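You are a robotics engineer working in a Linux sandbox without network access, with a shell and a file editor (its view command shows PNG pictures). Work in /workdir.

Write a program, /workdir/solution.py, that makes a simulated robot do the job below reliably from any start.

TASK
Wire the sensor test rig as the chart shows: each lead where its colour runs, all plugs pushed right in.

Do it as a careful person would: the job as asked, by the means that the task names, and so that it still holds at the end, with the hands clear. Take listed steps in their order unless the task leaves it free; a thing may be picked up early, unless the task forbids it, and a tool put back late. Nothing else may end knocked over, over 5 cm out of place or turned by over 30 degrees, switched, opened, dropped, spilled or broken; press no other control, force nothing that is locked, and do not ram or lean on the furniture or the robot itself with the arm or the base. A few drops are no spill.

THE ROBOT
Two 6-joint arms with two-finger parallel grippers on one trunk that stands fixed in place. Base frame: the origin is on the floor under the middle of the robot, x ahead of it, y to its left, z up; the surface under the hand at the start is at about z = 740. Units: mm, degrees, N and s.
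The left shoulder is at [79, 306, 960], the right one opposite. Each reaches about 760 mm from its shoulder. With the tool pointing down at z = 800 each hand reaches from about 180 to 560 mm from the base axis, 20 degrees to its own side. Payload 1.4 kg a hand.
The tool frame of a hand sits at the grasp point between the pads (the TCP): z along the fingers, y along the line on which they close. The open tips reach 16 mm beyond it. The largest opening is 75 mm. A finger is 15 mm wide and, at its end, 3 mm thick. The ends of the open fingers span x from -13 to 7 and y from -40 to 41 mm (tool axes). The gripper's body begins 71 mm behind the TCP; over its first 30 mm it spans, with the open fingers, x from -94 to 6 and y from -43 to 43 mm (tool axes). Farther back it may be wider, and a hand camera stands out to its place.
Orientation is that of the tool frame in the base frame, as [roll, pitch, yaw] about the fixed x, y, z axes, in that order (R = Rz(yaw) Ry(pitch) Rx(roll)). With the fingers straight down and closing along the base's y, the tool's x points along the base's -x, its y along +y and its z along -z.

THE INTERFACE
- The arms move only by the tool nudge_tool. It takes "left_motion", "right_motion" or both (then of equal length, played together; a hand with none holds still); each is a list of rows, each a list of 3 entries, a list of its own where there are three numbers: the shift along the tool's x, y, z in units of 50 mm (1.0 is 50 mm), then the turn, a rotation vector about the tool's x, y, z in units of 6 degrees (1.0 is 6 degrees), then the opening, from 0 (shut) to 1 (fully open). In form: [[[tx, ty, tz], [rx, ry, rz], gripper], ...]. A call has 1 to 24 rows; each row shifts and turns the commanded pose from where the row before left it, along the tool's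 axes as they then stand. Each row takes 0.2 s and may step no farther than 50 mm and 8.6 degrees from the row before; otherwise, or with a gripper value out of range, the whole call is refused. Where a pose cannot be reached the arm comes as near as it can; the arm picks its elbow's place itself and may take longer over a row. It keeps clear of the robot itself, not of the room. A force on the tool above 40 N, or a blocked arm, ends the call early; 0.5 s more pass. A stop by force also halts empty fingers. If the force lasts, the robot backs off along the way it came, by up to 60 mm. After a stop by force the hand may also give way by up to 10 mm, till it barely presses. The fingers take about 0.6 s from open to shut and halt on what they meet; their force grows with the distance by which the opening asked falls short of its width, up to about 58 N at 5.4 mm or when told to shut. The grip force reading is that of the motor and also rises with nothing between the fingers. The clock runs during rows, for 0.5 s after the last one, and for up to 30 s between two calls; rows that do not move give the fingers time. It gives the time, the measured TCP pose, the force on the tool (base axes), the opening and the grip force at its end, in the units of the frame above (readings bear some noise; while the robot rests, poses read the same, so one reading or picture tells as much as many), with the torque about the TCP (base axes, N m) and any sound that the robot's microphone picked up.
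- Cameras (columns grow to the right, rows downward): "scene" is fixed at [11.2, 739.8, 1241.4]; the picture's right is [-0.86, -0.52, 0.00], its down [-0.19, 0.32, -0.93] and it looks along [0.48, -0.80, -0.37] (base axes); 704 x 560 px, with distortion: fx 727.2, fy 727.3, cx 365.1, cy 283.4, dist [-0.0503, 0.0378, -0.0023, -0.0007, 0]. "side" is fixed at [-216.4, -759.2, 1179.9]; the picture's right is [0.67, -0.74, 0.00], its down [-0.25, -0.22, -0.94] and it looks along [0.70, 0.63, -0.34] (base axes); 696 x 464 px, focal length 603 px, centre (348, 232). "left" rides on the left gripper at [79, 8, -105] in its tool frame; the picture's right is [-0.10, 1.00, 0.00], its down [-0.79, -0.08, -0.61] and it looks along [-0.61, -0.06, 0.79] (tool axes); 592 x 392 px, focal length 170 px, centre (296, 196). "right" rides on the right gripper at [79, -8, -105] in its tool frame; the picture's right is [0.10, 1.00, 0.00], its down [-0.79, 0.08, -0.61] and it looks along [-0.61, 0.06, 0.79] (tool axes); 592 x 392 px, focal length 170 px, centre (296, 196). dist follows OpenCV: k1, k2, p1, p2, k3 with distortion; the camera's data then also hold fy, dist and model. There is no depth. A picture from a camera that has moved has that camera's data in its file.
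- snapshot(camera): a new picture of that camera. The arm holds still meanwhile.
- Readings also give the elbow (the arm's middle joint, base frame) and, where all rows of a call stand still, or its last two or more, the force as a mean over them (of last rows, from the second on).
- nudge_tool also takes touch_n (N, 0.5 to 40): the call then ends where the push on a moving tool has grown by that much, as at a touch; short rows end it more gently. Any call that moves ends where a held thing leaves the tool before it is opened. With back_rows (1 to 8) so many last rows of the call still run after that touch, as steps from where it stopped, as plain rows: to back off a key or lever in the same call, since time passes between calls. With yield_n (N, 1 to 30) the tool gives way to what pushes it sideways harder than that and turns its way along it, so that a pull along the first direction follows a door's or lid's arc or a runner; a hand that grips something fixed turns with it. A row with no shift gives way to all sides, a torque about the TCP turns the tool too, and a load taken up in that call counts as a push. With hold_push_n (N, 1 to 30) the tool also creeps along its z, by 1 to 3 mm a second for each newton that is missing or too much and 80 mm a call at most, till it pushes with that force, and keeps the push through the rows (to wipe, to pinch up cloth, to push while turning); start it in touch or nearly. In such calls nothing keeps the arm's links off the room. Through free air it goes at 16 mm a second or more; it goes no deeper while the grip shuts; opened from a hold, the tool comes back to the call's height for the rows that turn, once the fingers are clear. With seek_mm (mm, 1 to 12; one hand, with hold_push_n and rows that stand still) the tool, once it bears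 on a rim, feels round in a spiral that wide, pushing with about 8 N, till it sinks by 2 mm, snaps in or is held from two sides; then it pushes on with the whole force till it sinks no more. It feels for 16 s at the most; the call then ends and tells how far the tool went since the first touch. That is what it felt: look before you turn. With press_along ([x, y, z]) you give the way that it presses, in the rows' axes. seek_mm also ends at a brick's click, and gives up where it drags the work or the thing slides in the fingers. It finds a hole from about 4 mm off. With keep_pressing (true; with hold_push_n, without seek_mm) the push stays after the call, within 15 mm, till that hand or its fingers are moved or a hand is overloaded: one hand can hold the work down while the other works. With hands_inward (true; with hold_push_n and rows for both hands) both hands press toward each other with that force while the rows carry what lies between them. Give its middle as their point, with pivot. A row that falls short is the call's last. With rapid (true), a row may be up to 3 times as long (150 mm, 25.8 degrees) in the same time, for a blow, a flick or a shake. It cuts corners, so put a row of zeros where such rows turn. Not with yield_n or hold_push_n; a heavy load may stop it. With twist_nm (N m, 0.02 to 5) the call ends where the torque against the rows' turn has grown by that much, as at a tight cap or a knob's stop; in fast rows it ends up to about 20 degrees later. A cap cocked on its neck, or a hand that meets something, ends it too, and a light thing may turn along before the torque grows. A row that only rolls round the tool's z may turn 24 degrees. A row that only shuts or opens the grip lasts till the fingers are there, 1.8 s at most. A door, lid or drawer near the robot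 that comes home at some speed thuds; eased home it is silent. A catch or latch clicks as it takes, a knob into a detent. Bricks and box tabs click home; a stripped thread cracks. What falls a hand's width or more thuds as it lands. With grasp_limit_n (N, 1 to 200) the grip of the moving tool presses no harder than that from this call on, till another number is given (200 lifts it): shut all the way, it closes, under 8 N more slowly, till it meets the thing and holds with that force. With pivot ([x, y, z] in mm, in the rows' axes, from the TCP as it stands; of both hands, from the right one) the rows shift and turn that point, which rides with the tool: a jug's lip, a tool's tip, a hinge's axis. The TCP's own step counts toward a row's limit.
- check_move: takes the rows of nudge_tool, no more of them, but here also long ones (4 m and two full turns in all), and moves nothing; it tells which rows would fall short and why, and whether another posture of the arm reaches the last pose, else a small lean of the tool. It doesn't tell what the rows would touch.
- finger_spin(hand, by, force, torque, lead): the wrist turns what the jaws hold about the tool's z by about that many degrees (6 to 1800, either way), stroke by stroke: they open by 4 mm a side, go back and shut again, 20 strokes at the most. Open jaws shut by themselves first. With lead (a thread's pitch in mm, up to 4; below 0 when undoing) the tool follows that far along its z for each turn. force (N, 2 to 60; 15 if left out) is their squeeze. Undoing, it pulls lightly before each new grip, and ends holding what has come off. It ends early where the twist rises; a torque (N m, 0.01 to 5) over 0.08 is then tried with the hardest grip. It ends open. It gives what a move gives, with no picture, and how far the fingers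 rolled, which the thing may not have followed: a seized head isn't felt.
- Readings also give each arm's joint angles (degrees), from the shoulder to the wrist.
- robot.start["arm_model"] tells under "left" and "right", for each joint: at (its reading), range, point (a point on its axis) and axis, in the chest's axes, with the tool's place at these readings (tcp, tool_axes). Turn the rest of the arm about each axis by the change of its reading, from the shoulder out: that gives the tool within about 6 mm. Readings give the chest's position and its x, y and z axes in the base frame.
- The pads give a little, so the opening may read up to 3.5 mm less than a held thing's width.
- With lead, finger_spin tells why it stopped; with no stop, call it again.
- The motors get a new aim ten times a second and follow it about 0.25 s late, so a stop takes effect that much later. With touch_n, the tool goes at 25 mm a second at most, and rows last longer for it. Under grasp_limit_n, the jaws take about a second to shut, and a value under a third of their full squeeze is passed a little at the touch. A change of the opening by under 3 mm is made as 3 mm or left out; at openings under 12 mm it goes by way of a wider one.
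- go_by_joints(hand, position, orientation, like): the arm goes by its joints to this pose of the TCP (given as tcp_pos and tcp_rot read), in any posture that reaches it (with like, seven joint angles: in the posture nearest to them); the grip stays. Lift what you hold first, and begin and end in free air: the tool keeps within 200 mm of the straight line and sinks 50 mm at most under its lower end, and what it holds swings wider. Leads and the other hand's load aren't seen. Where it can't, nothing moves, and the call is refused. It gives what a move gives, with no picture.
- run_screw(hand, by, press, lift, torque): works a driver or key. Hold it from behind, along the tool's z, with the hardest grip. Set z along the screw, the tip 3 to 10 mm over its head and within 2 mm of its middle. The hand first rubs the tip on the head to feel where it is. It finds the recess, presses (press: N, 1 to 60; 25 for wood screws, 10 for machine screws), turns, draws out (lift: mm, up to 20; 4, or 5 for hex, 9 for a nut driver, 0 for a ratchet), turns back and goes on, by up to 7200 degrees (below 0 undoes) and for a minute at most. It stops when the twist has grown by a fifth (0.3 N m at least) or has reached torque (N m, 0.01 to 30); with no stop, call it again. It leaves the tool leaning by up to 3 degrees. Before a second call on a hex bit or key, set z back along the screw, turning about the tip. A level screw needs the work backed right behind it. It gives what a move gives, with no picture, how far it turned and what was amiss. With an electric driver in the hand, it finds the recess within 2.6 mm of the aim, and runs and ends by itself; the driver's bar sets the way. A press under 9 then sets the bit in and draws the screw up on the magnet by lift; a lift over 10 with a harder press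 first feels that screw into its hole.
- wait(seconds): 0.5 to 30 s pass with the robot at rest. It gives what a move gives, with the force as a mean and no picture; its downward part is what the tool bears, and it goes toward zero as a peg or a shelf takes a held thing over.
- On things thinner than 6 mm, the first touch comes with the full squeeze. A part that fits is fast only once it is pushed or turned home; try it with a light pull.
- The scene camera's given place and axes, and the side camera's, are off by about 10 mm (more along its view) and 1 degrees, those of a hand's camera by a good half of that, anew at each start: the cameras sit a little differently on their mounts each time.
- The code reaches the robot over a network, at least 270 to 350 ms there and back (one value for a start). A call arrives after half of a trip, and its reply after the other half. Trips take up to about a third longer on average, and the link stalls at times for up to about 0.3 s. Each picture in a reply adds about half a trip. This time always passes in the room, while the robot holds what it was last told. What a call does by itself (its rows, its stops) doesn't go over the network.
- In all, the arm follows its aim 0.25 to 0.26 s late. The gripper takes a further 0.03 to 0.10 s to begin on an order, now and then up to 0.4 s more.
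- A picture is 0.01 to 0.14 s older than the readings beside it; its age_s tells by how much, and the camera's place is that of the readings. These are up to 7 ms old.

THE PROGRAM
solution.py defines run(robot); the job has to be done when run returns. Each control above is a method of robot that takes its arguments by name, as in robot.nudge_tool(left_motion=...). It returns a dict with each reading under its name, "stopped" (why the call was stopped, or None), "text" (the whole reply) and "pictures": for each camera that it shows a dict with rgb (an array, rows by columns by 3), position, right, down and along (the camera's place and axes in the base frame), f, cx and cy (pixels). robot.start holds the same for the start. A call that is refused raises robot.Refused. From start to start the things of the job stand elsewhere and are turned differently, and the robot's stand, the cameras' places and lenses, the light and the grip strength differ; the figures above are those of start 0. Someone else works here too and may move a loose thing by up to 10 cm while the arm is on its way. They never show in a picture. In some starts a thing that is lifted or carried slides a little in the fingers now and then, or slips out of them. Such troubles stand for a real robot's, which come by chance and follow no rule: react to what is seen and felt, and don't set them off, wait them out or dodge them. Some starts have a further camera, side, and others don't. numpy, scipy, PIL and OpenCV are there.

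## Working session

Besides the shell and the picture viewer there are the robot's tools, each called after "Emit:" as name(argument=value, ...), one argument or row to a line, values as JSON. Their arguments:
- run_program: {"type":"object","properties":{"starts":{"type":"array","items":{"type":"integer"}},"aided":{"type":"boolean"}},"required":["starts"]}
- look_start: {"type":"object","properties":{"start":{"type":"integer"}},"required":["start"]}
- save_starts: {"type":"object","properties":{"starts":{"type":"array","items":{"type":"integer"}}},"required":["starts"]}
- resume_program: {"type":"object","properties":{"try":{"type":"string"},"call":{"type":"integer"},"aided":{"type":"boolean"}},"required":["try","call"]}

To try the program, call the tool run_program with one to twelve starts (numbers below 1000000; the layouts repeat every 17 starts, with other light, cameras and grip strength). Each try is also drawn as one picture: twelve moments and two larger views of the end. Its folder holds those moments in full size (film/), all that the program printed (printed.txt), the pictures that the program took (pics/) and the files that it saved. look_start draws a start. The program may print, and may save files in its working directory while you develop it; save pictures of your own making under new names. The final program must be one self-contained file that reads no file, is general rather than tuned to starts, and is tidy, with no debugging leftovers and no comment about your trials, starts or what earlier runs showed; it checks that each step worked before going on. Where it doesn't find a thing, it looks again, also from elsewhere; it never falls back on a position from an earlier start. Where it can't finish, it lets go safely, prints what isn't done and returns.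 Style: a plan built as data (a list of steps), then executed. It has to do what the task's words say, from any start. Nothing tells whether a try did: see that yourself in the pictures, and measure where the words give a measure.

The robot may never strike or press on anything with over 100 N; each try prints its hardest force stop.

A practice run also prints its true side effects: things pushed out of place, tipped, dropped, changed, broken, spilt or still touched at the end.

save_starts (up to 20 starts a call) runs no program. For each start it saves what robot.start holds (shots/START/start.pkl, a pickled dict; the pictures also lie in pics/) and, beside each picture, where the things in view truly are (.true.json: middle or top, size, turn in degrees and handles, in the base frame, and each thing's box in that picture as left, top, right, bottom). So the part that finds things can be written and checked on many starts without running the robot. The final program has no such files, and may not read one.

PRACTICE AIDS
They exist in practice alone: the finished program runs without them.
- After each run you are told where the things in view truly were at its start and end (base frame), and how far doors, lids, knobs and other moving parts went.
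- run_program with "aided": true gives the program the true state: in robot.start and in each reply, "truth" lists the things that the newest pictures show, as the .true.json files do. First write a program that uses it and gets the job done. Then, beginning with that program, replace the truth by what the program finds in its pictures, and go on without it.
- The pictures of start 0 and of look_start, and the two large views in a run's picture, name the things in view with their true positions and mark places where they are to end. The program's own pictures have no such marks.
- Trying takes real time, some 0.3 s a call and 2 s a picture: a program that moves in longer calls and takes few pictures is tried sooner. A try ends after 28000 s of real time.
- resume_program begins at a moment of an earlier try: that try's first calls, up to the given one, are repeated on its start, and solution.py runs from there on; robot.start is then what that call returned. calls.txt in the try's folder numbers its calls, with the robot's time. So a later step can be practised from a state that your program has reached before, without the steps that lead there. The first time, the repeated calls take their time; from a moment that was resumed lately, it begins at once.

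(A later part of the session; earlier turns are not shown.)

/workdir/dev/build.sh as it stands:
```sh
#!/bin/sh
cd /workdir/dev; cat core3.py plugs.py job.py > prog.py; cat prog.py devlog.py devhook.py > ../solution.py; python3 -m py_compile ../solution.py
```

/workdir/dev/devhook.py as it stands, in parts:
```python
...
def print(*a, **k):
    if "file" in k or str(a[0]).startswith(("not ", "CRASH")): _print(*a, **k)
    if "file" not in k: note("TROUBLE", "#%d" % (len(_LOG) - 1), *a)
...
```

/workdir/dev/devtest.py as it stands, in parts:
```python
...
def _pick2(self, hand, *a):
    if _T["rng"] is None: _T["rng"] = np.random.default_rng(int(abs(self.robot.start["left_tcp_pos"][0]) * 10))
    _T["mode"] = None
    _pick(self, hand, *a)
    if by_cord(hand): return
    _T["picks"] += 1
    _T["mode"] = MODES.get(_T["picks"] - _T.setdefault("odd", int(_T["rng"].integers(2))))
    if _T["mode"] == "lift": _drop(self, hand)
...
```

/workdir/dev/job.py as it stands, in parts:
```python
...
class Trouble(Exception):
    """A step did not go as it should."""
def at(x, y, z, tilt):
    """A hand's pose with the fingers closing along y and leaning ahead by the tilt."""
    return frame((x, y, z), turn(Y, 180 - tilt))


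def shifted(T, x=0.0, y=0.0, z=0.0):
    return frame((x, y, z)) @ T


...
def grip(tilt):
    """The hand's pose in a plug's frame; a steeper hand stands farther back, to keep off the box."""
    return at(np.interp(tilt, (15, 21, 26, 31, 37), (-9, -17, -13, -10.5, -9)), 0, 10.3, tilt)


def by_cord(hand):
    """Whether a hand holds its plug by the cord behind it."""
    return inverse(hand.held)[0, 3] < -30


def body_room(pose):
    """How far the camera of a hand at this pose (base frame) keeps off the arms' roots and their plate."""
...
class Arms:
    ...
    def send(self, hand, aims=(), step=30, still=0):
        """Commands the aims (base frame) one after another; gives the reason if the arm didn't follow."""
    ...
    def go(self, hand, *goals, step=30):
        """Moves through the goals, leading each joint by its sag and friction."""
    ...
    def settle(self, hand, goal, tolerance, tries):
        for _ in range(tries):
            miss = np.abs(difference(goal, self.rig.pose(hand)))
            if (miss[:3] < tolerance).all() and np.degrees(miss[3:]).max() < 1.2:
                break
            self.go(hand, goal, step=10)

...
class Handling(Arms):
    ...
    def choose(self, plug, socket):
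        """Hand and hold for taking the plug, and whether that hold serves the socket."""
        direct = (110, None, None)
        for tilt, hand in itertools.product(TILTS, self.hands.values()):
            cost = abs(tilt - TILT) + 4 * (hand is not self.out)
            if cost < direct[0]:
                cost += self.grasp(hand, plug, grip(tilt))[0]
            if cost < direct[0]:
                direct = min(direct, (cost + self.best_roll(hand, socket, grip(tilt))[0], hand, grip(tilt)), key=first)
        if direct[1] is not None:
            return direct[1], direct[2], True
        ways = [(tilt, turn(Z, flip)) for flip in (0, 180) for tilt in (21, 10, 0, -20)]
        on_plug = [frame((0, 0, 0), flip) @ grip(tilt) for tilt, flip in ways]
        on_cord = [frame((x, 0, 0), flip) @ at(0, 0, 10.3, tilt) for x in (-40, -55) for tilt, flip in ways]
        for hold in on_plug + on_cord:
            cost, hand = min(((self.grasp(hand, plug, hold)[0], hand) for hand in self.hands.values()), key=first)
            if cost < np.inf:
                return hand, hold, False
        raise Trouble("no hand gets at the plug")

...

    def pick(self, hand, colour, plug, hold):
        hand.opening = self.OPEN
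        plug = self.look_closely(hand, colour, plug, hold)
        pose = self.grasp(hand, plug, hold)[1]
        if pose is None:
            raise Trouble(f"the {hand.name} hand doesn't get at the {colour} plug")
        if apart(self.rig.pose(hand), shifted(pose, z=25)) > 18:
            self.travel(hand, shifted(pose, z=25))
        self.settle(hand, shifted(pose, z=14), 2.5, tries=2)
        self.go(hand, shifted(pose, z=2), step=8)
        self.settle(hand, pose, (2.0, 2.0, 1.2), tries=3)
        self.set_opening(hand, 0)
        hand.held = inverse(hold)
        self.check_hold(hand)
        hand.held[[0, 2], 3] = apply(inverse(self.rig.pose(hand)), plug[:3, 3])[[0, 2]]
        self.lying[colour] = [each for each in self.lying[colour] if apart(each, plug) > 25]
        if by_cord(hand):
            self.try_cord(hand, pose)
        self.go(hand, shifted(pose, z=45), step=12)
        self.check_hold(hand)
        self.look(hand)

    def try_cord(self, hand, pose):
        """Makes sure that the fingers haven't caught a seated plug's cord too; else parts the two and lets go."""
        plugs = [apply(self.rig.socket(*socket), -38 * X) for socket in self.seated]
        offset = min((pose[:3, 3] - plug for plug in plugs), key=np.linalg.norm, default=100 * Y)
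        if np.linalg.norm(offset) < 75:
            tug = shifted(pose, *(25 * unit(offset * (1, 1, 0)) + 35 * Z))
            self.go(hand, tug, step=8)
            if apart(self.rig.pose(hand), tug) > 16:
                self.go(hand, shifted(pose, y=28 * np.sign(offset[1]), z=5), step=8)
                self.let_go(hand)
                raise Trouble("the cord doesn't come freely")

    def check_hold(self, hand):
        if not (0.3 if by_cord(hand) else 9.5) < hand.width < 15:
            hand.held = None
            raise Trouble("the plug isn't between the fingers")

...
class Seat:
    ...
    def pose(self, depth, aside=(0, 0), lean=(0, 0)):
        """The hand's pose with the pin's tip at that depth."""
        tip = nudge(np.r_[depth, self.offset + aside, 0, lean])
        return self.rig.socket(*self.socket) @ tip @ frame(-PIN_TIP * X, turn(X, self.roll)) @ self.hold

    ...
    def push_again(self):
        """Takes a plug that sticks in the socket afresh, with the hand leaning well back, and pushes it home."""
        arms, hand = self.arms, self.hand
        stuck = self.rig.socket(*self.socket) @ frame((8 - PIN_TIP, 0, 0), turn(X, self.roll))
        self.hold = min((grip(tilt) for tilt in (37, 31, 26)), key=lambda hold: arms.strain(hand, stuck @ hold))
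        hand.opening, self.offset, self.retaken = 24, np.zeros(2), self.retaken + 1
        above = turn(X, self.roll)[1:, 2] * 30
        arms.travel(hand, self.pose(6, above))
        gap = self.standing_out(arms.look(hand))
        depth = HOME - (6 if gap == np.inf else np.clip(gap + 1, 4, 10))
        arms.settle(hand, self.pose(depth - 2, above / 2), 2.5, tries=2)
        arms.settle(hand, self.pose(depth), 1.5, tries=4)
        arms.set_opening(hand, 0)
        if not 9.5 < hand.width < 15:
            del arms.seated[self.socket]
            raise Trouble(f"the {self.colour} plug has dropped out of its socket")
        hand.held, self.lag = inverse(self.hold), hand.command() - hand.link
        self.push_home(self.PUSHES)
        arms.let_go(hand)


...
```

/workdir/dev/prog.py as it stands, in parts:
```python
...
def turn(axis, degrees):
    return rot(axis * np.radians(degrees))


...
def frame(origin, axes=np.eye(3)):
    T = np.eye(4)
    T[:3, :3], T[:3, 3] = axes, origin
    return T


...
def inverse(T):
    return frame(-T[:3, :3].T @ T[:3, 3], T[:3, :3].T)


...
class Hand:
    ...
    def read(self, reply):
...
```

```bash
cd /workdir/dev; sed -n 260,499p core3.py; cat devlog.py
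```

```text
    def __init__(self, name, start):
        self.name, self.chain, s = name, Chain(start, name), SIDE[name]
        axes = np.array([(-0.0973 * s, 0.9953, 0), (-0.787, -0.077 * s, -0.612), (-0.609, -0.0595 * s, 0.791)]).T
        self.mount = frame((79, 8 * s, -104.5), Rotation.from_matrix(axes).as_matrix())
        self.rest = frame((300, 430 * s, 990), turn(Y, 155))
        self.link = self.q = self.held = None
        self.read(start)
        self.aim, self.opening, self.heading, self.seen_at = self.read_pose, self.width, np.zeros(6), None
        self.jolted = False

    def command(self):
        return self.chain.solve(self.aim, self.q)[0]

    def regain(self):
        """A stop leaves the commanded pose unknown; in free air it leads the joints just by their friction."""
        if self.jolted:
            self.aim = self.chain.forward(self.q + 0.7 * self.heading * self.SLACK)[0]
            self.jolted = self.held is not None

    def read(self, reply):
        name = self.name
        self.read_pose = frame(reply[name + "_tcp_pos"],
                               Rotation.from_euler("xyz", reply[name + "_tcp_rot"], degrees=True).as_matrix())
        self.q = self.chain.solve(self.read_pose, np.array(reply[name + "_joint angles"])[Chain.USED])[0]
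        self.link = self.q if self.link is None else np.clip(self.link, self.q - self.PLAY, self.q + self.PLAY)
        self.width, self.force = reply[name + "_gripper_width"], np.array(reply[name + "_contact_force"])


class Estimate:
    """Kalman filter over the rig's place, the boxes' places and the errors of both arms."""
    RIG, BOX, PLANE = slice(0, 4), slice(4, 13), [0, 1, 3]
    ARM = {"left": slice(13, 34), "right": slice(34, 55)}
    LOCAL = np.array([0.8, 0.8, 0.8, 0.15, 0.2, 0.15])

    def __init__(self):
        arm = np.r_[0.7, 1, 1, 3, 2, 2, [9] * 3, [1.2] * 3, 0.07, 0.07, 0.3, self.LOCAL]
        self.x = np.zeros(55)
        self.x[self.RIG] = 470, -70, 751, 0
        for name in SIDE:
            self.x[self.ARM[name]][12:15] = 0.07, 0.08, 0.25
        self.P = np.diag(np.r_[90, 130, 8, 4, [1.0, 1.0, 0.4] * 3, arm, arm] ** 2)
        self.edges = rig_edges()

    def box(self, name, x=None):
        k = list(BOXES).index(name)
        dx, dy, yaw = (self.x if x is None else x)[self.BOX][3 * k:3 * k + 3]
        return frame((dx, BOXES[name]["y"] + dy, 0), turn(Z, yaw))

    def socket(self, box, label):
        return self.box(box) @ frame((FACE_X, BOXES[box]["sockets"][label][0], SOCKET_Z))

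    def parts(self, hand, levers, x):
        rig, arm = x[self.RIG], x[self.ARM[hand.name]]
        bend = arm[:6] + np.r_[0, arm[12:15] * levers, 0, 0]
        return inverse(frame(rig[:3], turn(Z, rig[3]))), bend, nudge(arm[6:12]) @ nudge(arm[15:21])

    def pose(self, hand, x=None, levers=None):
        levers = hand.chain.levers(hand.link) if levers is None else levers
        stand, bend, tail = self.parts(hand, levers, self.x if x is None else x)
        return stand @ hand.chain.forward(hand.link + bend)[0] @ tail

    def joints(self, hand, goal, q=None):
        q = hand.q if q is None else q
        for _ in range(2):
            stand, bend, tail = self.parts(hand, hand.chain.levers(q), self.x)
            q, miss = hand.chain.solve(inverse(stand) @ goal @ inverse(tail), q + bend)
            q = q - bend
        return q, miss

    def age(self, hand):
        here = hand.read_pose[:3, 3]
        moved = 1e3 if hand.seen_at is None else np.linalg.norm(here - hand.seen_at)
        keep, hand.seen_at = 0.93 * np.exp(-moved / 150), here
        local = np.arange(55)[self.ARM[hand.name]][15:]
        self.x[local] *= keep
        self.P[local] *= keep
        self.P[:, local] *= keep
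        self.P[local, local] += (1 - keep ** 2) * self.LOCAL ** 2
        boxes = np.arange(55)[self.BOX]
        self.P[boxes, boxes] += np.tile([0.1, 0.1, 0.05], 3) ** 2

    def loosen(self, name):
        """Allows for a box and the board having been shoved a little."""
        own = np.r_[self.PLANE, self.BOX.start + 3 * list(BOXES).index(name) + np.arange(3)]
        self.P[own, own] += np.array([0.7, 0.3, 0.06, 1.5, 0.5, 0.5]) ** 2

    def placed(self, x):
        e = self.edges
        poses = np.array([self.box(name, x) for name in BOXES] + [np.eye(4)])[e.owner]
        spin = lambda v: np.einsum("nij,nj->ni", poses[:, :3, :3], v)
        return spin(e.points) + poses[:, :3, 3], spin(e.along), spin(e.out), spin(e.facing), poses[:, :3, 3]

    def behind_boxes(self, eye, points, x=None):
        hidden = np.zeros(points.shape[:-1], bool)
        for name, box in BOXES.items():
            local = inverse(self.box(name, x))
            start = apply(local, eye)
            ray = apply(local, points) - start + 1e-9
            a = (np.array([-49, 1 - box["half"], 2.5]) - start) / ray
            b = (np.array([49, box["half"] - 1, BOX_TOP - 1]) - start) / ray
            enter, leave = np.minimum(a, b).max(-1), np.maximum(a, b).min(-1)
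            hidden |= (enter < leave) & (enter < 0.99) & (leave > 0)
        return hidden

    def camera_slopes(self, hand, x, levers):
        camera = self.pose(hand, x, levers) @ hand.mount
        J = np.zeros((6, 55))
        for k in np.r_[np.arange(55)[self.RIG], np.arange(55)[self.ARM[hand.name]]]:
            J[:, k] = difference(self.pose(hand, x + 0.01 * np.eye(55)[k], levers) @ hand.mount, camera) / 0.01
        return J

    def descend(self, hand, picture, x, J, levers, points, pixels, normals, weights, scale, owner=None, pivots=None):
        """One Gauss-Newton step; points are to fall on the lines through pixels."""
        camera = self.pose(hand, x, levers) @ hand.mount
        misfit = lambda p: ((picture.project(p, camera) - pixels) * normals).sum(1)
        r = misfit(points)
        G = np.array([(misfit(points + 0.01 * e) - r) / 0.01 for e in np.eye(3)]).T
        H = -np.c_[G, np.cross(points - camera[:3, 3], G)] @ J
        if owner is not None:
            for k in range(len(BOXES)):
                own = owner == k
                swing = np.radians(np.cross(points[own] - pivots[own], G[own])[:, 2])
                H[own, 4 + 3 * k:7 + 3 * k] = np.c_[G[own, :2], swing]
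        w = weights / (1 + (r / scale) ** 2)
        prior = np.linalg.inv(self.P)
        information = prior + H.T @ (w[:, None] * H)
        return x - np.linalg.solve(information, H.T @ (w * r) + prior @ (x - self.x)), information, r

    def fit(self, hand, picture, x, reaches):
        e, levers = self.edges, hand.chain.levers(hand.link)
        J = self.camera_slopes(hand, x, levers)
        for reach in reaches:
            camera = self.pose(hand, x, levers) @ hand.mount
            points, along, out, facing, _ = self.placed(x)
            eye = camera[:3, 3]
            seen = (picture.shows(picture.project(points, camera)) & ((unit(eye - points) * facing).sum(1) > 0.15)
                    & ((points - eye) @ camera[:3, 2] > 30) & ~self.behind_boxes(eye, points, x))
            found, pixels, normals = picture.find_edges(points, along, out, e.step, reach, camera)
            use = found & seen
            for _ in range(3):
                points, _, _, _, pivots = self.placed(x)
                x, information, r = self.descend(hand, picture, x, J, levers, points[use], pixels[use], normals[use],
                                                 4 * e.weight[use] * min(1, 4 / reach ** 2), 0.25 * reach,
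                                                 e.owner[use], pivots[use])
        good = np.zeros(len(use), bool)
        good[use] = np.abs(r) < 0.7
        shown, matched = (np.bincount(e.owner, e.weight * which) for which in (seen, good))
        return dict(x=x, information=information, score=matched.sum(), share=matched.sum() / max(shown.sum(), 1),
                    astray=((shown > 25) & (matched < 0.3 * shown)).any())

    def guesses(self, hand, picture):
        """States that put a box's red and blue rings on a fitting pair of blobs."""
        r, g, b = np.moveaxis(cv2.GaussianBlur(picture.rgb, (0, 0), 0.8), 2, 0)
        blobs = {}
        for colour, mask in (("red", (r > 1.6 * g) & (g < 1.6 * b) & (r > 50)), ("blue", (b > 1.4 * r) & (b > 45))):
            _, _, stats, centres = cv2.connectedComponentsWithStats(mask.astype(np.uint8))
            blobs[colour] = [(c, np.sqrt(s[4])) for s, c in zip(stats[1:], centres[1:])
                             if 12 < s[4] < 900 and s[4] > 0.45 * s[2] * s[3]]
        levers = hand.chain.levers(hand.link)
        J = self.camera_slopes(hand, self.x, levers)
        for (red, size), (blue, other) in ((a, b) for a in blobs["red"] for b in blobs["blue"]):
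            if not (0.5 < size / other < 2 and 3 < np.linalg.norm(red - blue) / max(size, other) < 10):
                continue
            for box in ("supply", "cradle"):
                points = np.repeat([self.socket(box, label)[:3, 3] for label in ("+3V", "WAKE")], 2, axis=0)
                x = self.x
                for _ in range(6):
                    x, _, r = self.descend(hand, picture, x, J, levers, points, np.repeat([red, blue], 2, axis=0),
                                           np.tile(np.eye(2), (2, 1)), np.ones(4), 1e3)
                if np.abs(r).max() < 3 and (x - self.x) @ np.linalg.solve(self.P, x - self.x) < 40:
                    yield x

    def seek_box(self, picture, name):
        """Where on the board the front of a box fits the picture best."""
        e, best = self.edges, (-np.inf, None)
        own = np.flatnonzero((e.owner == list(BOXES).index(name)) & (e.facing[:, 0] < 0))[::2]
        places = self.box(name)[:3, 3] + np.mgrid[-111:112:3, -111:112:3, :1].reshape(3, -1).T
        for yaw in range(-30, 31, 5):
            R = turn(Z, yaw)
            inner, outer = (picture.project((e.points + d * e.out)[own] @ R.T + places[:, None]) for d in (-2.5, 2.5))
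            rise = ((picture.sample(outer) - picture.sample(inner)) * e.step[own]).sum(-1) / (e.step[own] ** 2).sum(1)
            score = (np.clip(rise, -0.5, 0.5) * picture.shows(inner)) @ e.weight[own]
            best = max(best, (score.max(), frame(places[score.argmax()], R)), key=first)
        return best[1]

    def shifts(self, picture):
        """Estimates in which one box, or the board with all on it, has been moved to where the box shows."""
        for k, name in enumerate(BOXES):
            found = self.seek_box(picture, name)
            board = frame(self.x[:3], turn(Z, self.x[3])) @ found @ inverse(self.box(name))
            for own, pose in ((self.PLANE, board), (self.BOX.start + 3 * k + np.arange(3),
                                                    frame(-BOXES[name]["y"] * Y) @ found)):
                other = copy.copy(self)
                other.x, other.P = self.x.copy(), self.P.copy()
                other.x[own] = *pose[:2, 3], yaw_of(pose)
                other.P[own, own] += np.array([15, 15, 4]) ** 2
                yield other

    def update(self, hand, picture):
        """Fits the rig to a hand's picture and learns from it; tells whether that worked."""
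        self.age(hand)
        best = self.fit(hand, picture, self.x, (5, 3, 2, 2))
        if best["share"] < 0.55:
            fits = [self.fit(hand, picture, self.x, (22, 16, 11, 8, 5, 3, 2)[k:]) for k in (0, 2)]
            fits += [self.fit(hand, picture, x, (8, 6, 4, 3, 2)) for x in self.guesses(hand, picture)]
            best = self.fit(hand, picture, max([best] + fits, key=lambda f: f["score"])["x"], (3, 2, 2))
        if best["share"] < 0.55 or best["astray"]:
            moved = max((other.fit(hand, picture, other.x, (8, 6, 4, 3, 2, 2)) for other in self.shifts(picture)),
                        key=lambda f: f["score"])
            if moved["share"] > 0.55 and moved["score"] > best["score"] + 12:
                best = moved
        picture.fit = best
        if best["share"] < 0.45 or best["score"] < 8:
            return False
        self.x, self.P = best["x"], np.linalg.inv(best["information"])
        picture.pose = self.pose(hand) @ hand.mount
        return True


def fit_mount(nominal, shots):
    """Finds the camera's place on the hand from the outline of the fingers in (picture, width) pairs."""
    mount = lambda x: frame(nominal[:3, 3] + x[:3], rot(np.radians(x[3:6])) @ nominal[:3, :3])
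    models = [(picture, finger_edges(width)) for picture, width in shots]
    shifts = np.mgrid[-14:15:2, -12:13:1.5, -14:15:2].reshape(3, -1).T
    score = 0
    for picture, e in models:
        grey = np.log(cv2.GaussianBlur(picture.rgb.mean(2), (0, 0), 0.8) + 10)
        inner, outer = (picture.sample(picture.project(e.points + d * e.out - shifts[:, None], nominal), grey)
                        for d in (-1.5, 1.5))
        score += np.clip(outer - inner, -0.3, 0.7).mean(1)
    x = np.r_[shifts[score.argmax()], 0, 0, 0, 0]
    prior = 1 / np.array([5, 5, 5, 0.45, 0.45, 0.45, 0.4]) ** 2
    for reach in (4, 3, 2, 2, 2):
        hits = [picture.find_edges(e.points, e.along, e.out, e.step, reach, mount(x)) for picture, e in models]
        misfit = lambda v: np.concatenate([((picture.project(e.points, mount(v)) - pixels) * normals).sum(1)[found]
                                           for (picture, e), (found, pixels, normals) in zip(models, hits)]) + v[6]
        r, J = slopes(misfit, x, [0.01] * 7)
        w = 6 / (1 + (r / (0.25 * reach)) ** 2)
        x = x - np.linalg.solve(J.T @ (w[:, None] * J) + np.diag(prior), J.T @ (w * r) + prior * x)
    return mount(x), (np.abs(r) < 0.6).sum() / sum(len(e.points) for _, e in models)


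# ---- development logging (not part of the final program)
import pickle as _pickle, traceback as _tb, time as _time
np.set_printoptions(suppress=True, linewidth=220, precision=1)
_LOG, _NOTES = [], open("notes.txt", "w")


def note(*a):
    print(*a, file=_NOTES, flush=True)


class _Spy:
    def __init__(self, robot):
        self._r, self.start, self.Refused, self.truth = robot, robot.start, robot.Refused, {}
        self.calls = 0
        _LOG.append(("start", {}, dict(robot.start)))
        self.all_truth = robot.start.get("truth")

    def __getattr__(self, name):
        def call(**kw):
            reply = getattr(self._r, name)(**kw)
            self.calls += 1
            _LOG.append((name, kw, dict(reply)))
            if name == "snapshot":
                self.all_truth = reply.get("truth")
            elif reply.get("stopped") or "out of reach" in reply["text"] or (reply.get("heard") or "snap") != "snap":
                note("   #%d" % self.calls, name, {k: v for k, v in kw.items() if "motion" not in k}, "stopped:", reply.get("stopped"), "|",
                     " ".join(l for l in reply["text"].split("\n") if not l.startswith(("left_", "right_", "chest", "clock", "left joints", "right joints")))[:600])
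            return reply
        return call


_run = run


def run(robot):
    try:
        _run(_Spy(robot))
    except Exception:
        note(_tb.format_exc())
        print("CRASH", _tb.format_exc()[-300:])
    _pickle.dump(_LOG, open("log.pkl", "wb"))
```

```bash
cd /workdir/dev; cp job.py job_v6.py; python3 - <<'E'
s=open('job.py').read()
def rep(a,b):
    global s
    assert s.count(a)==1,(s.count(a),a)
    s=s.replace(a,b)
rep('''def by_cord(hand):
    """Whether a hand holds its plug by the cord behind it."""
    return inverse(hand.held)[0, 3] < -30


''','')
rep('''        ways = [(tilt, turn(Z, flip)) for flip in (0, 180) for tilt in (21, 10, 0, -20)]
        on_plug = [frame((0, 0, 0), flip) @ grip(tilt) for tilt, flip in ways]
        on_cord = [frame((x, 0, 0), flip) @ at(0, 0, 10.3, tilt) for x in (-40, -55) for tilt, flip in ways]
        for hold in on_plug + on_cord:
''','''        for flip, tilt in itertools.product((0, 180), (21, 10, 0, -20)):
            hold = frame((0, 0, 0), turn(Z, flip)) @ grip(tilt)
''')
rep('''        self.settle(hand, shifted(pose, z=14), 2.5, tries=2)
        self.go(hand, shifted(pose, z=2), step=8)
        self.settle(hand, pose, (2.0, 2.0, 1.2), tries=3)
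''','''        self.reach(hand, pose)
''')
rep('''        if by_cord(hand):
            self.try_cord(hand, pose)
''','')
i=s.index('    def try_cord');j=s.index('    def check_hold')
s=s[:i]+s[j:]
rep('''    def pick(self, hand''','''    def reach(self, hand, pose):
        """Lowers the open fingers round a plug; where one lands on something, tries a little to either side."""
        for aside in (0, 6, -6):
            goal = pose @ frame(aside * Y)
            self.settle(hand, shifted(goal, z=14), 2.5, tries=2)
            above = hand.aim
            self.go(hand, shifted(goal, z=2), step=8)
            self.settle(hand, goal, (2.0, 2.0, 1.2), tries=1)
            if self.rig.pose(hand)[2, 3] < goal[2, 3] + 5.5:
                return self.settle(hand, goal, (2.0, 2.0, 1.2), tries=2)
            self.send(hand, [shifted(above, z=6)], step=8)
        raise Trouble("the fingers don't get round the plug")

    def pick(self, hand''')
rep("if not (0.3 if by_cord(hand) else 9.5) < hand.width < 15:","if not 9.5 < hand.width < 15:")
open('job.py','w').write(s)
t=open('devtest.py').read().replace("    if by_cord(hand): return\n","");open('devtest.py','w').write(t)
E
sh build.sh; diff prog_014.py prog.py | grep -c '^[<>]'; timeout 550 python3 mock.py 5 2>&1 | tail -5 | cut -c1-200
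```

```text
120
5 blaL21/l-8/e123 r0/e129 blaL21/l0/e123 r-6/e57 yelR21/l8/e123 r0/e130 yelR21/l0/e123 r0/e114 bluR21/l0/e122 r0/e140 bluR21/l0/e119 r6/e59 redL21/l0/e123 r0/e122 redL21/l0/e122 r0/e104 | t 296 calls 
```

```bash
cd /workdir/dev; cat mkresume.py; sed -n '226,232p' ../runs/018_start7/calls.txt | cut -c1-120
```

```text
# usage: mkresume.py OLDMODULE RUN N 'code run with job, seat'
import sys,pickle,base64,importlib,builtins
old=importlib.import_module(sys.argv[1]);L=pickle.load(open('../runs/%s/log.pkl'%sys.argv[2],'rb'));N=int(sys.argv[3])
class Switch(BaseException): pass
class Replay:
    Refused=RuntimeError;start=L[0][2];calls=0
    def __getattr__(s,name):
        def call(**kw):
            s.calls+=1
            if s.calls>N: raise Switch
            assert L[s.calls][0]==name,(s.calls,name)
            if s.calls==N: s.aims={n:h.aim.copy() for n,h in job.hands.items()}
            return L[s.calls][2]
        return call
seats=[];init=old.Seat.__init__
def hook(s,*a): init(s,*a);seats.append(s)
old.Seat.__init__=hook
r=Replay();job=old.Job(r)
try:
    for name,*a in old.PLAN: getattr(job,name)(*a)
except Switch: pass
for n,h in job.hands.items(): h.aim=r.aims[n]
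job.robot=None
blob=base64.b64encode(pickle.dumps((job,seats[-1] if seats else None))).decode()
open('../solution.py','a').write('''

def _run(robot):
    import base64, io
    class U(_pickle.Unpickler):
        def find_class(s, m, n): return globals()[n] if m == %r else super().find_class(m, n)
    job, seat = U(io.BytesIO(base64.b64decode(%r))).load()
    job.robot = robot
    for each in [seat] + list(job.seated.values()):
        if each and not hasattr(each, "retaken"): each.home, each.retaken = each is not seat, 0
%s
'''%(sys.argv[1],blob,'\n'.join('    '+l for l in sys.argv[4].split('\n'))))
print('ok',seats[-1].socket if seats else None,len(blob))
226 380.1 s nudge_tool
227 381.8 s nudge_tool
228 383.0 s nudge_tool
229 383.4 s snapshot
230 385.6 s nudge_tool
231 386.0 s snapshot
232 387.8 s nudge_tool
```

```bash
cd /workdir/dev; cp ../runs/018_start7/solution.py prog_018t.py; sh build.sh; timeout 560 python3 mkresume.py prog_018t 018_start7 229 'job.knocks = 0
job.connect("yellow", ("cradle", "+3V"))
job.connect("yellow", ("meter", "OUT"))
job.park()' 2>&1 | tail -3
```

```text
ok ('cradle', '+3V') 250944
```

Emit:
resume_program(
  try="018_start7",
  call=229,
  aided=true,
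)

```text
start 7: the program ran to its end; ended at 578 s after 115 calls; force stops 2, the hardest at 46 N; side effects: none; picture: runs/019_start7/film.png
truly, at the start (base frame, mm): red test lead middle [282.0, 195.0, 754.0]; red test plug middle [427.0, 215.0, 757.0], turned 90.0 degrees; red test plug middle [427.0, 175.0, 757.0], turned 90.0 degrees; black test lead middle [282.0, 115.0, 754.0]; black test plug middle [427.0, 135.0, 757.0], turned 90.0 degrees; black test plug middle [427.0, 95.0, 757.0], turned 90.0 degrees; yellow test lead middle [283.0, -435.0, 754.0]; yellow test plug middle [428.0, -415.0, 757.0], turned 90.0 degrees; yellow test plug middle [428.0, -455.0, 757.0], turned 90.0 degrees; blue test lead middle [282.0, -515.0, 754.0]; blue test plug middle [428.0, -495.0, 757.0], turned 90.0 degrees; blue test plug middle [428.0, -535.0, 757.0], turned 90.0 degrees; sensor cradle middle [410.0, -305.0, 800.0], turned -90.0 degrees; bench supply middle [410.0, -15.0, 793.0], turned -90.0 degrees; current meter middle [410.0, -160.0, 793.0], turned -90.0 degrees; grey parts board middle [315.0, -160.0, 768.0], turned -90.0 degrees
truly, at the end (base frame, mm): red test lead middle [282.0, 195.0, 754.0]; red test plug middle [427.0, 215.0, 757.0], turned 90.0 degrees; red test plug middle [427.0, 175.0, 757.0], turned 90.0 degrees; black test lead middle [248.0, -159.0, 762.0]; black test plug middle [349.0, -304.0, 783.0], turned 89.0 degrees; black test plug middle [349.0, -15.0, 783.0], turned 91.0 degrees; yellow test lead middle [203.0, -268.0, 759.0]; yellow test plug middle [329.0, -271.0, 760.0], turned 105.0 degrees; yellow test plug middle [350.0, -264.0, 783.0], turned 90.0 degrees; blue test lead middle [282.0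, -515.0, 754.0]; blue test plug middle [428.0, -495.0, 757.0], turned 90.0 degrees; blue test plug middle [428.0, -535.0, 757.0], turned 90.0 degrees; sensor cradle middle [412.0, -304.0, 800.0], turned -90.0 degrees; current meter middle [411.0, -160.0, 793.0], turned -90.0 degrees; grey parts board middle [316.0, -160.0, 768.0], turned -90.0 degrees
```

```bash
cd /workdir/dev; cut -c1-150 ../runs/019_start7/notes.txt | head -48; echo ...; grep -E 'TROUBLE|CHOOSE|DROP|SPOT|HOME|NOSNAP' ../runs/019_start7/notes.txt | cut -c1-130 | head -30
```

```text
#1 look right  0.90 141 [-0.1 -0.0 -0.0] [0.0 -0.0 -0.0] 
     plugs yellow [('0.80', '[-80.5 -249.2]', -3), ('0.72', '[-78.5 -228.2]', 9)]
#1 FIND yellow [('[-78.5 -228.2]', 9), ('[-80.5 -249.2]', -3)] true [('[-82.1 -226.3 9.0]', 98.0, 78), ('[-79.4 -249.3 6.0]', 86.0, 90)]
#1 CHOOSE right tilt 26 True cpu 0.4
#2   go right 1 [-105.0 -234.7 46.3] err [-9.7 -3.8 -1.5] 2.5 F [0.0 1.3 3.1] w 28.7 
#3 look right  0.90 132 [0.3 0.1 0.4] [-0.1 -0.1 0.1] 
     plugs yellow [('0.77', '[-81.8 -249.8]', -3), ('0.69', '[-79.2 -228.0]', 7)]
#4   go right 1 [-93.2 -229.7 29.6] err [-1.1 -0.1 -1.2] 0.3 F [-0.4 -1.1 3.4] w 28.7 
#5   go right 1 [-93.0 -229.2 27.2] err [-0.9 0.4 8.4] 0.4 F [-5.6 0.7 17.6] w 28.4 
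#6   go right 1 [-92.8 -229.2 24.5] err [-0.7 0.3 7.7] 0.4 F [-8.5 4.5 31.6] w 28.1 
#8   go right 1 [-91.0 -221.8 35.3] err [1.9 1.9 4.5] 0.6 F [-0.8 -2.3 -0.1] w 28.7 
#9   go right 1 [-89.0 -223.6 33.5] err [3.9 -0.0 2.7] 1.1 F [0.9 1.8 2.1] w 28.7 
#10   go right 1 [-91.7 -223.0 17.5] err [1.2 0.6 -1.3] 0.3 F [-0.3 1.2 3.1] w 28.7 
#12   go right 1 [-93.0 -229.3 60.5] err [-0.9 0.2 -1.3] 0.4 F [-0.1 1.5 -1.9] w 11.9 
#13 look right  0.91 153 [0.4 0.1 0.6] [0.0 -0.0 -0.1] nose None true-held [-4.8 1.7 3.2] yaw 97.0 tilt 76 SLID
#13 picked [-12.7 0.0 10.3]
#14   go right 2 [-119.9 -106.7 83.1] err [-7.4 -1.6 -0.6] 0.5 F [-4.1 -1.8 0.2] w 11.9 
#15 look right  0.91 152 [-0.9 -0.0 -1.2] [0.0 0.1 0.1] nose None true-held [-3.9 1.7 2.3] yaw 91.0 tilt 76 SLID
#16   go right 1 [-99.7 -103.7 40.1] err [2.8 1.4 -1.6] 0.4 F [-4.9 0.7 1.9] w 11.9 
#17   approach -6 [0.0 0.0] [-2.2 1.6 2.3] [-0.3 -0.4 0.2] F [-2.3 2.0 -0.3] w 11.9
#18 look right  0.88 128 [0.4 -1.1 0.3] [-0.1 0.0 -0.2] nose None true-held [-4.5 1.5 3.2] yaw 90.0 tilt 76 SLID
#19   approach -6 [0.0 0.0] [-4.8 0.1 0.2] [-0.1 0.0 0.1] F [-3.1 1.0 0.7] w 11.9
#20   approach 1 [0.0 0.0] [0.7 -1.8 -0.7] [0.2 0.2 -0.2] F [-3.7 0.0 0.8] w 11.9
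#21 FEEL ('cradle', '+3V') [6.8 -1.0 -0.8] [0.2 0.0 -0.2] F [-11.5 -1.9 -0.9] w 11.9 elbow 146 roll 0
#22   press 21 [4.4 -1.0 -2.5] [0.1 1.4 -0.1] F [-5.1 -0.8 0.3] w 11.9 
#22 NOSNAP ('cradle', '+3V') clock 421.3
#24   go right 1 [-83.0 -105.0 87.8] err [2.0 0.6 0.5] 1.3 F [0.2 -1.8 -2.5] w 24.1 
#25   go right 1 [-79.3 -104.0 71.2] err [1.5 1.0 -0.6] 0.4 F [2.5 -1.3 -0.3] w 24.1 
#26 look right  0.84 136 [-0.2 0.8 0.4] [0.0 -0.1 0.1] 
#26 SEATED yellow ('cradle', '+3V') inf
#27   go right 1 [-81.3 -105.3 56.5] err [-1.5 -0.2 -0.3] 0.4 F [1.1 2.0 1.8] w 24.1 
#28   go right 1 [-77.7 -105.1 41.7] err [0.2 0.0 -0.1] 0.3 F [-1.1 -0.2 3.1] w 24.1 
TROUBLE #29 trying again: the yellow plug has dropped out of its socket
#31   go right 1 [-78.0 -106.6 76.6] err [-0.7 -0.1 1.6] 0.5 F [-0.3 -0.1 -2.5] w 29.0 
#32   go right 1 [-116.7 -167.1 82.9] err [-1.7 2.9 -2.1] 0.8 F [-0.9 -0.4 -1.7] w 29.0 
#33 look right  0.92 149 [0.3 -0.5 -0.5] [0.0 0.0 -0.2] 
     plugs yellow [('0.75', '[-74.4 -103.4]', 24), ('0.69', '[-77.2 -251.2]', -5)]
#33 FIND yellow [('[-74.4 -103.4]', 24), ('[-77.2 -251.2]', -5)] true [('[-79.1 -103.3 10.0]', 115.0, 77), ('[-77.9 -250.4 6.0]', 86.0, 90)]
#33 CHOOSE right tilt 26 True cpu 0.3
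#34   go right 3 [-90.0 -107.8 52.1] err [1.3 -2.2 2.4] 0.5 F [-4.1 -0.3 0.9] w 29.0 
#35 look right  0.90 156 [0.1 1.2 -0.0] [-0.0 -0.1 0.3] 
     plugs yellow [('0.73', '[-78.0 -250.5]', -2), ('0.72', '[-74.4 -103.9]', 30)]
#36   go right 1 [-86.7 -104.2 31.6] err [0.8 1.7 -1.1] 0.2 F [-2.2 -0.5 3.6] w 29.0 
#37   go right 1 [-85.2 -104.6 20.5] err [2.2 1.3 -0.1] 0.2 F [0.6 0.8 4.1] w 29.0 
#38   go right 1 [-85.2 -104.9 20.1] err [2.2 0.9 1.4] 0.4 F [0.4 2.0 4.7] w 29.0 
#39   go right 1 [-85.8 -105.1 19.5] err [1.7 0.8 0.8] 0.9 F [-3.0 -0.3 6.2] w 29.0 
#41   go right 1 [-92.7 -108.2 62.2] err [-5.2 -2.4 -1.5] 0.9 F [-1.1 1.2 -3.2] w 12.2 
#42 look right  0.88 129 [0.0 -1.1 0.4] [-0.0 0.0 -0.1] nose None true-held [-6.7 1.5 4.4] yaw 111.0 tilt 77 SLID
...
#1 CHOOSE right tilt 26 True cpu 0.4
#22 NOSNAP ('cradle', '+3V') clock 421.3
TROUBLE #29 trying again: the yellow plug has dropped out of its socket
#33 CHOOSE right tilt 26 True cpu 0.3
#51 NOSNAP ('cradle', '+3V') clock 468.9
TROUBLE #58 trying again: the yellow plug has dropped out of its socket
#62 CHOOSE right tilt 21 True cpu 0.4
#79 NOSNAP ('cradle', '+3V') clock 515.0
#83 NOSNAP ('cradle', '+3V') clock 527.3
#91 HOME ('cradle', '+3V') clock 541.5
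TROUBLE #95 trying again: no hand gets at the plug
TROUBLE #98 trying again: no hand gets at the plug
TROUBLE #101 trying again: no hand gets at the plug
TROUBLE #105 trying again: no hand gets at the plug
TROUBLE #108 trying again: no hand gets at the plug
TROUBLE #111 trying again: no hand gets at the plug
```

```bash
cd /workdir/dev; python3 - <<'E'
import ast,re,collections
s=open('prog.py').read();t=ast.parse(s)
words=collections.Counter(re.findall(r'[A-Za-z_]\w*',s))
print([w for w in {n.name for n in ast.walk(t) if isinstance(n,(ast.FunctionDef,ast.ClassDef))}|{n.id for n in ast.walk(t) if isinstance(n,ast.Name)}|{n.attr for n in ast.walk(t) if isinstance(n,ast.Attribute) and isinstance(n.ctx,ast.Store)} if words[w]==1 and w not in dir(__builtins__)])
st={n.attr for n in ast.walk(t) if isinstance(n,ast.Attribute) and isinstance(n.ctx,ast.Store)};ld={n.attr for n in ast.walk(t) if isinstance(n,ast.Attribute) and isinstance(n.ctx,ast.Load)}
print(st-ld)
for f in ast.walk(t):
    if isinstance(f,ast.FunctionDef):
        L={n.id for n in ast.walk(f) if isinstance(n,ast.Name) and isinstance(n.ctx,ast.Load)}
        S={n.id for n in ast.walk(f) if isinstance(n,ast.Name) and isinstance(n.ctx,ast.Store)}|{a.arg for a in f.args.args}
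        if S-L-{'_','self'}: print(f.name,S-L-{'_','self'})
print([ (i+1,len(l)) for i,l in enumerate(s.split('\n')) if len(l)>120])
print([f.name for f in ast.walk(t) if isinstance(f,(ast.FunctionDef,ast.ClassDef)) and not ast.get_docstring(f)])
E
grep -n "mask=\|mask)" prog.py | head; grep -n "cost=\|\.climb(" prog.py | cut -c1-150
```

```text
['nose_line']
{'force'}
[(574, 123), (670, 123)]
['first', 'rot', 'rotvec', 'turn', 'unit', 'frame', 'nudge', 'apply', 'inverse', 'apart', 'yaw_of', 'Chain', 'rig_edges', 'finger_edges', 'finger_hulls', 'block', 'Picture', 'slopes', 'Hand', 'prism', 'floor_at', 'shifted', 'circle', 'hull_points', 'hand_points', 'run', '__init__', 'forward', 'solve', 'levers', '__init__', 'add', 'line', 'done', '__init__', 'project', 'sample', 'cover', 'shows', 'whiten', '__init__', 'command', 'read', '__init__', 'box', 'socket', 'parts', 'pose', 'joints', 'age', 'placed', 'behind_boxes', 'camera_slopes', 'fit', '__init__', 'mask', 'score', '__init__', 'send_joints', 'set_opening', 'settle', 'solids', 'clearance', 'learn', '__init__', 'pick', 'check_hold', 'lay_down', 'let_go', '__init__', 'joints', 'calibrate', 'report', 'raised', 'lane', 'clear']
211:    def cover(self, hulls, margin, pose=None, mask=None):
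552:        return cv2.mean(self.votes, mask)[0] * cv2.countNonZero(mask) / self.ZOOM ** 2
554:    def climb(self, pose, moves, steps, cost=0.0):
614:        rough = [outline.climb(frame(place, turn(Z, yaw)), ON_BOARD[:2], (3,)) for yaw in range(0, 360, 30)]
616:        pose = max((outline.climb(pose, ON_BOARD, (2, 1, 0.5, 0.25)) for _, pose in rough[:3]), key=first)[1]
1148:        pose = outline.climb(home @ frame(-3 * X), [(1, 0, 0, 0, 0, 0), (0, 0.3, 0, 0, 0, 0)], (3, 1, 0.5))[1]
```

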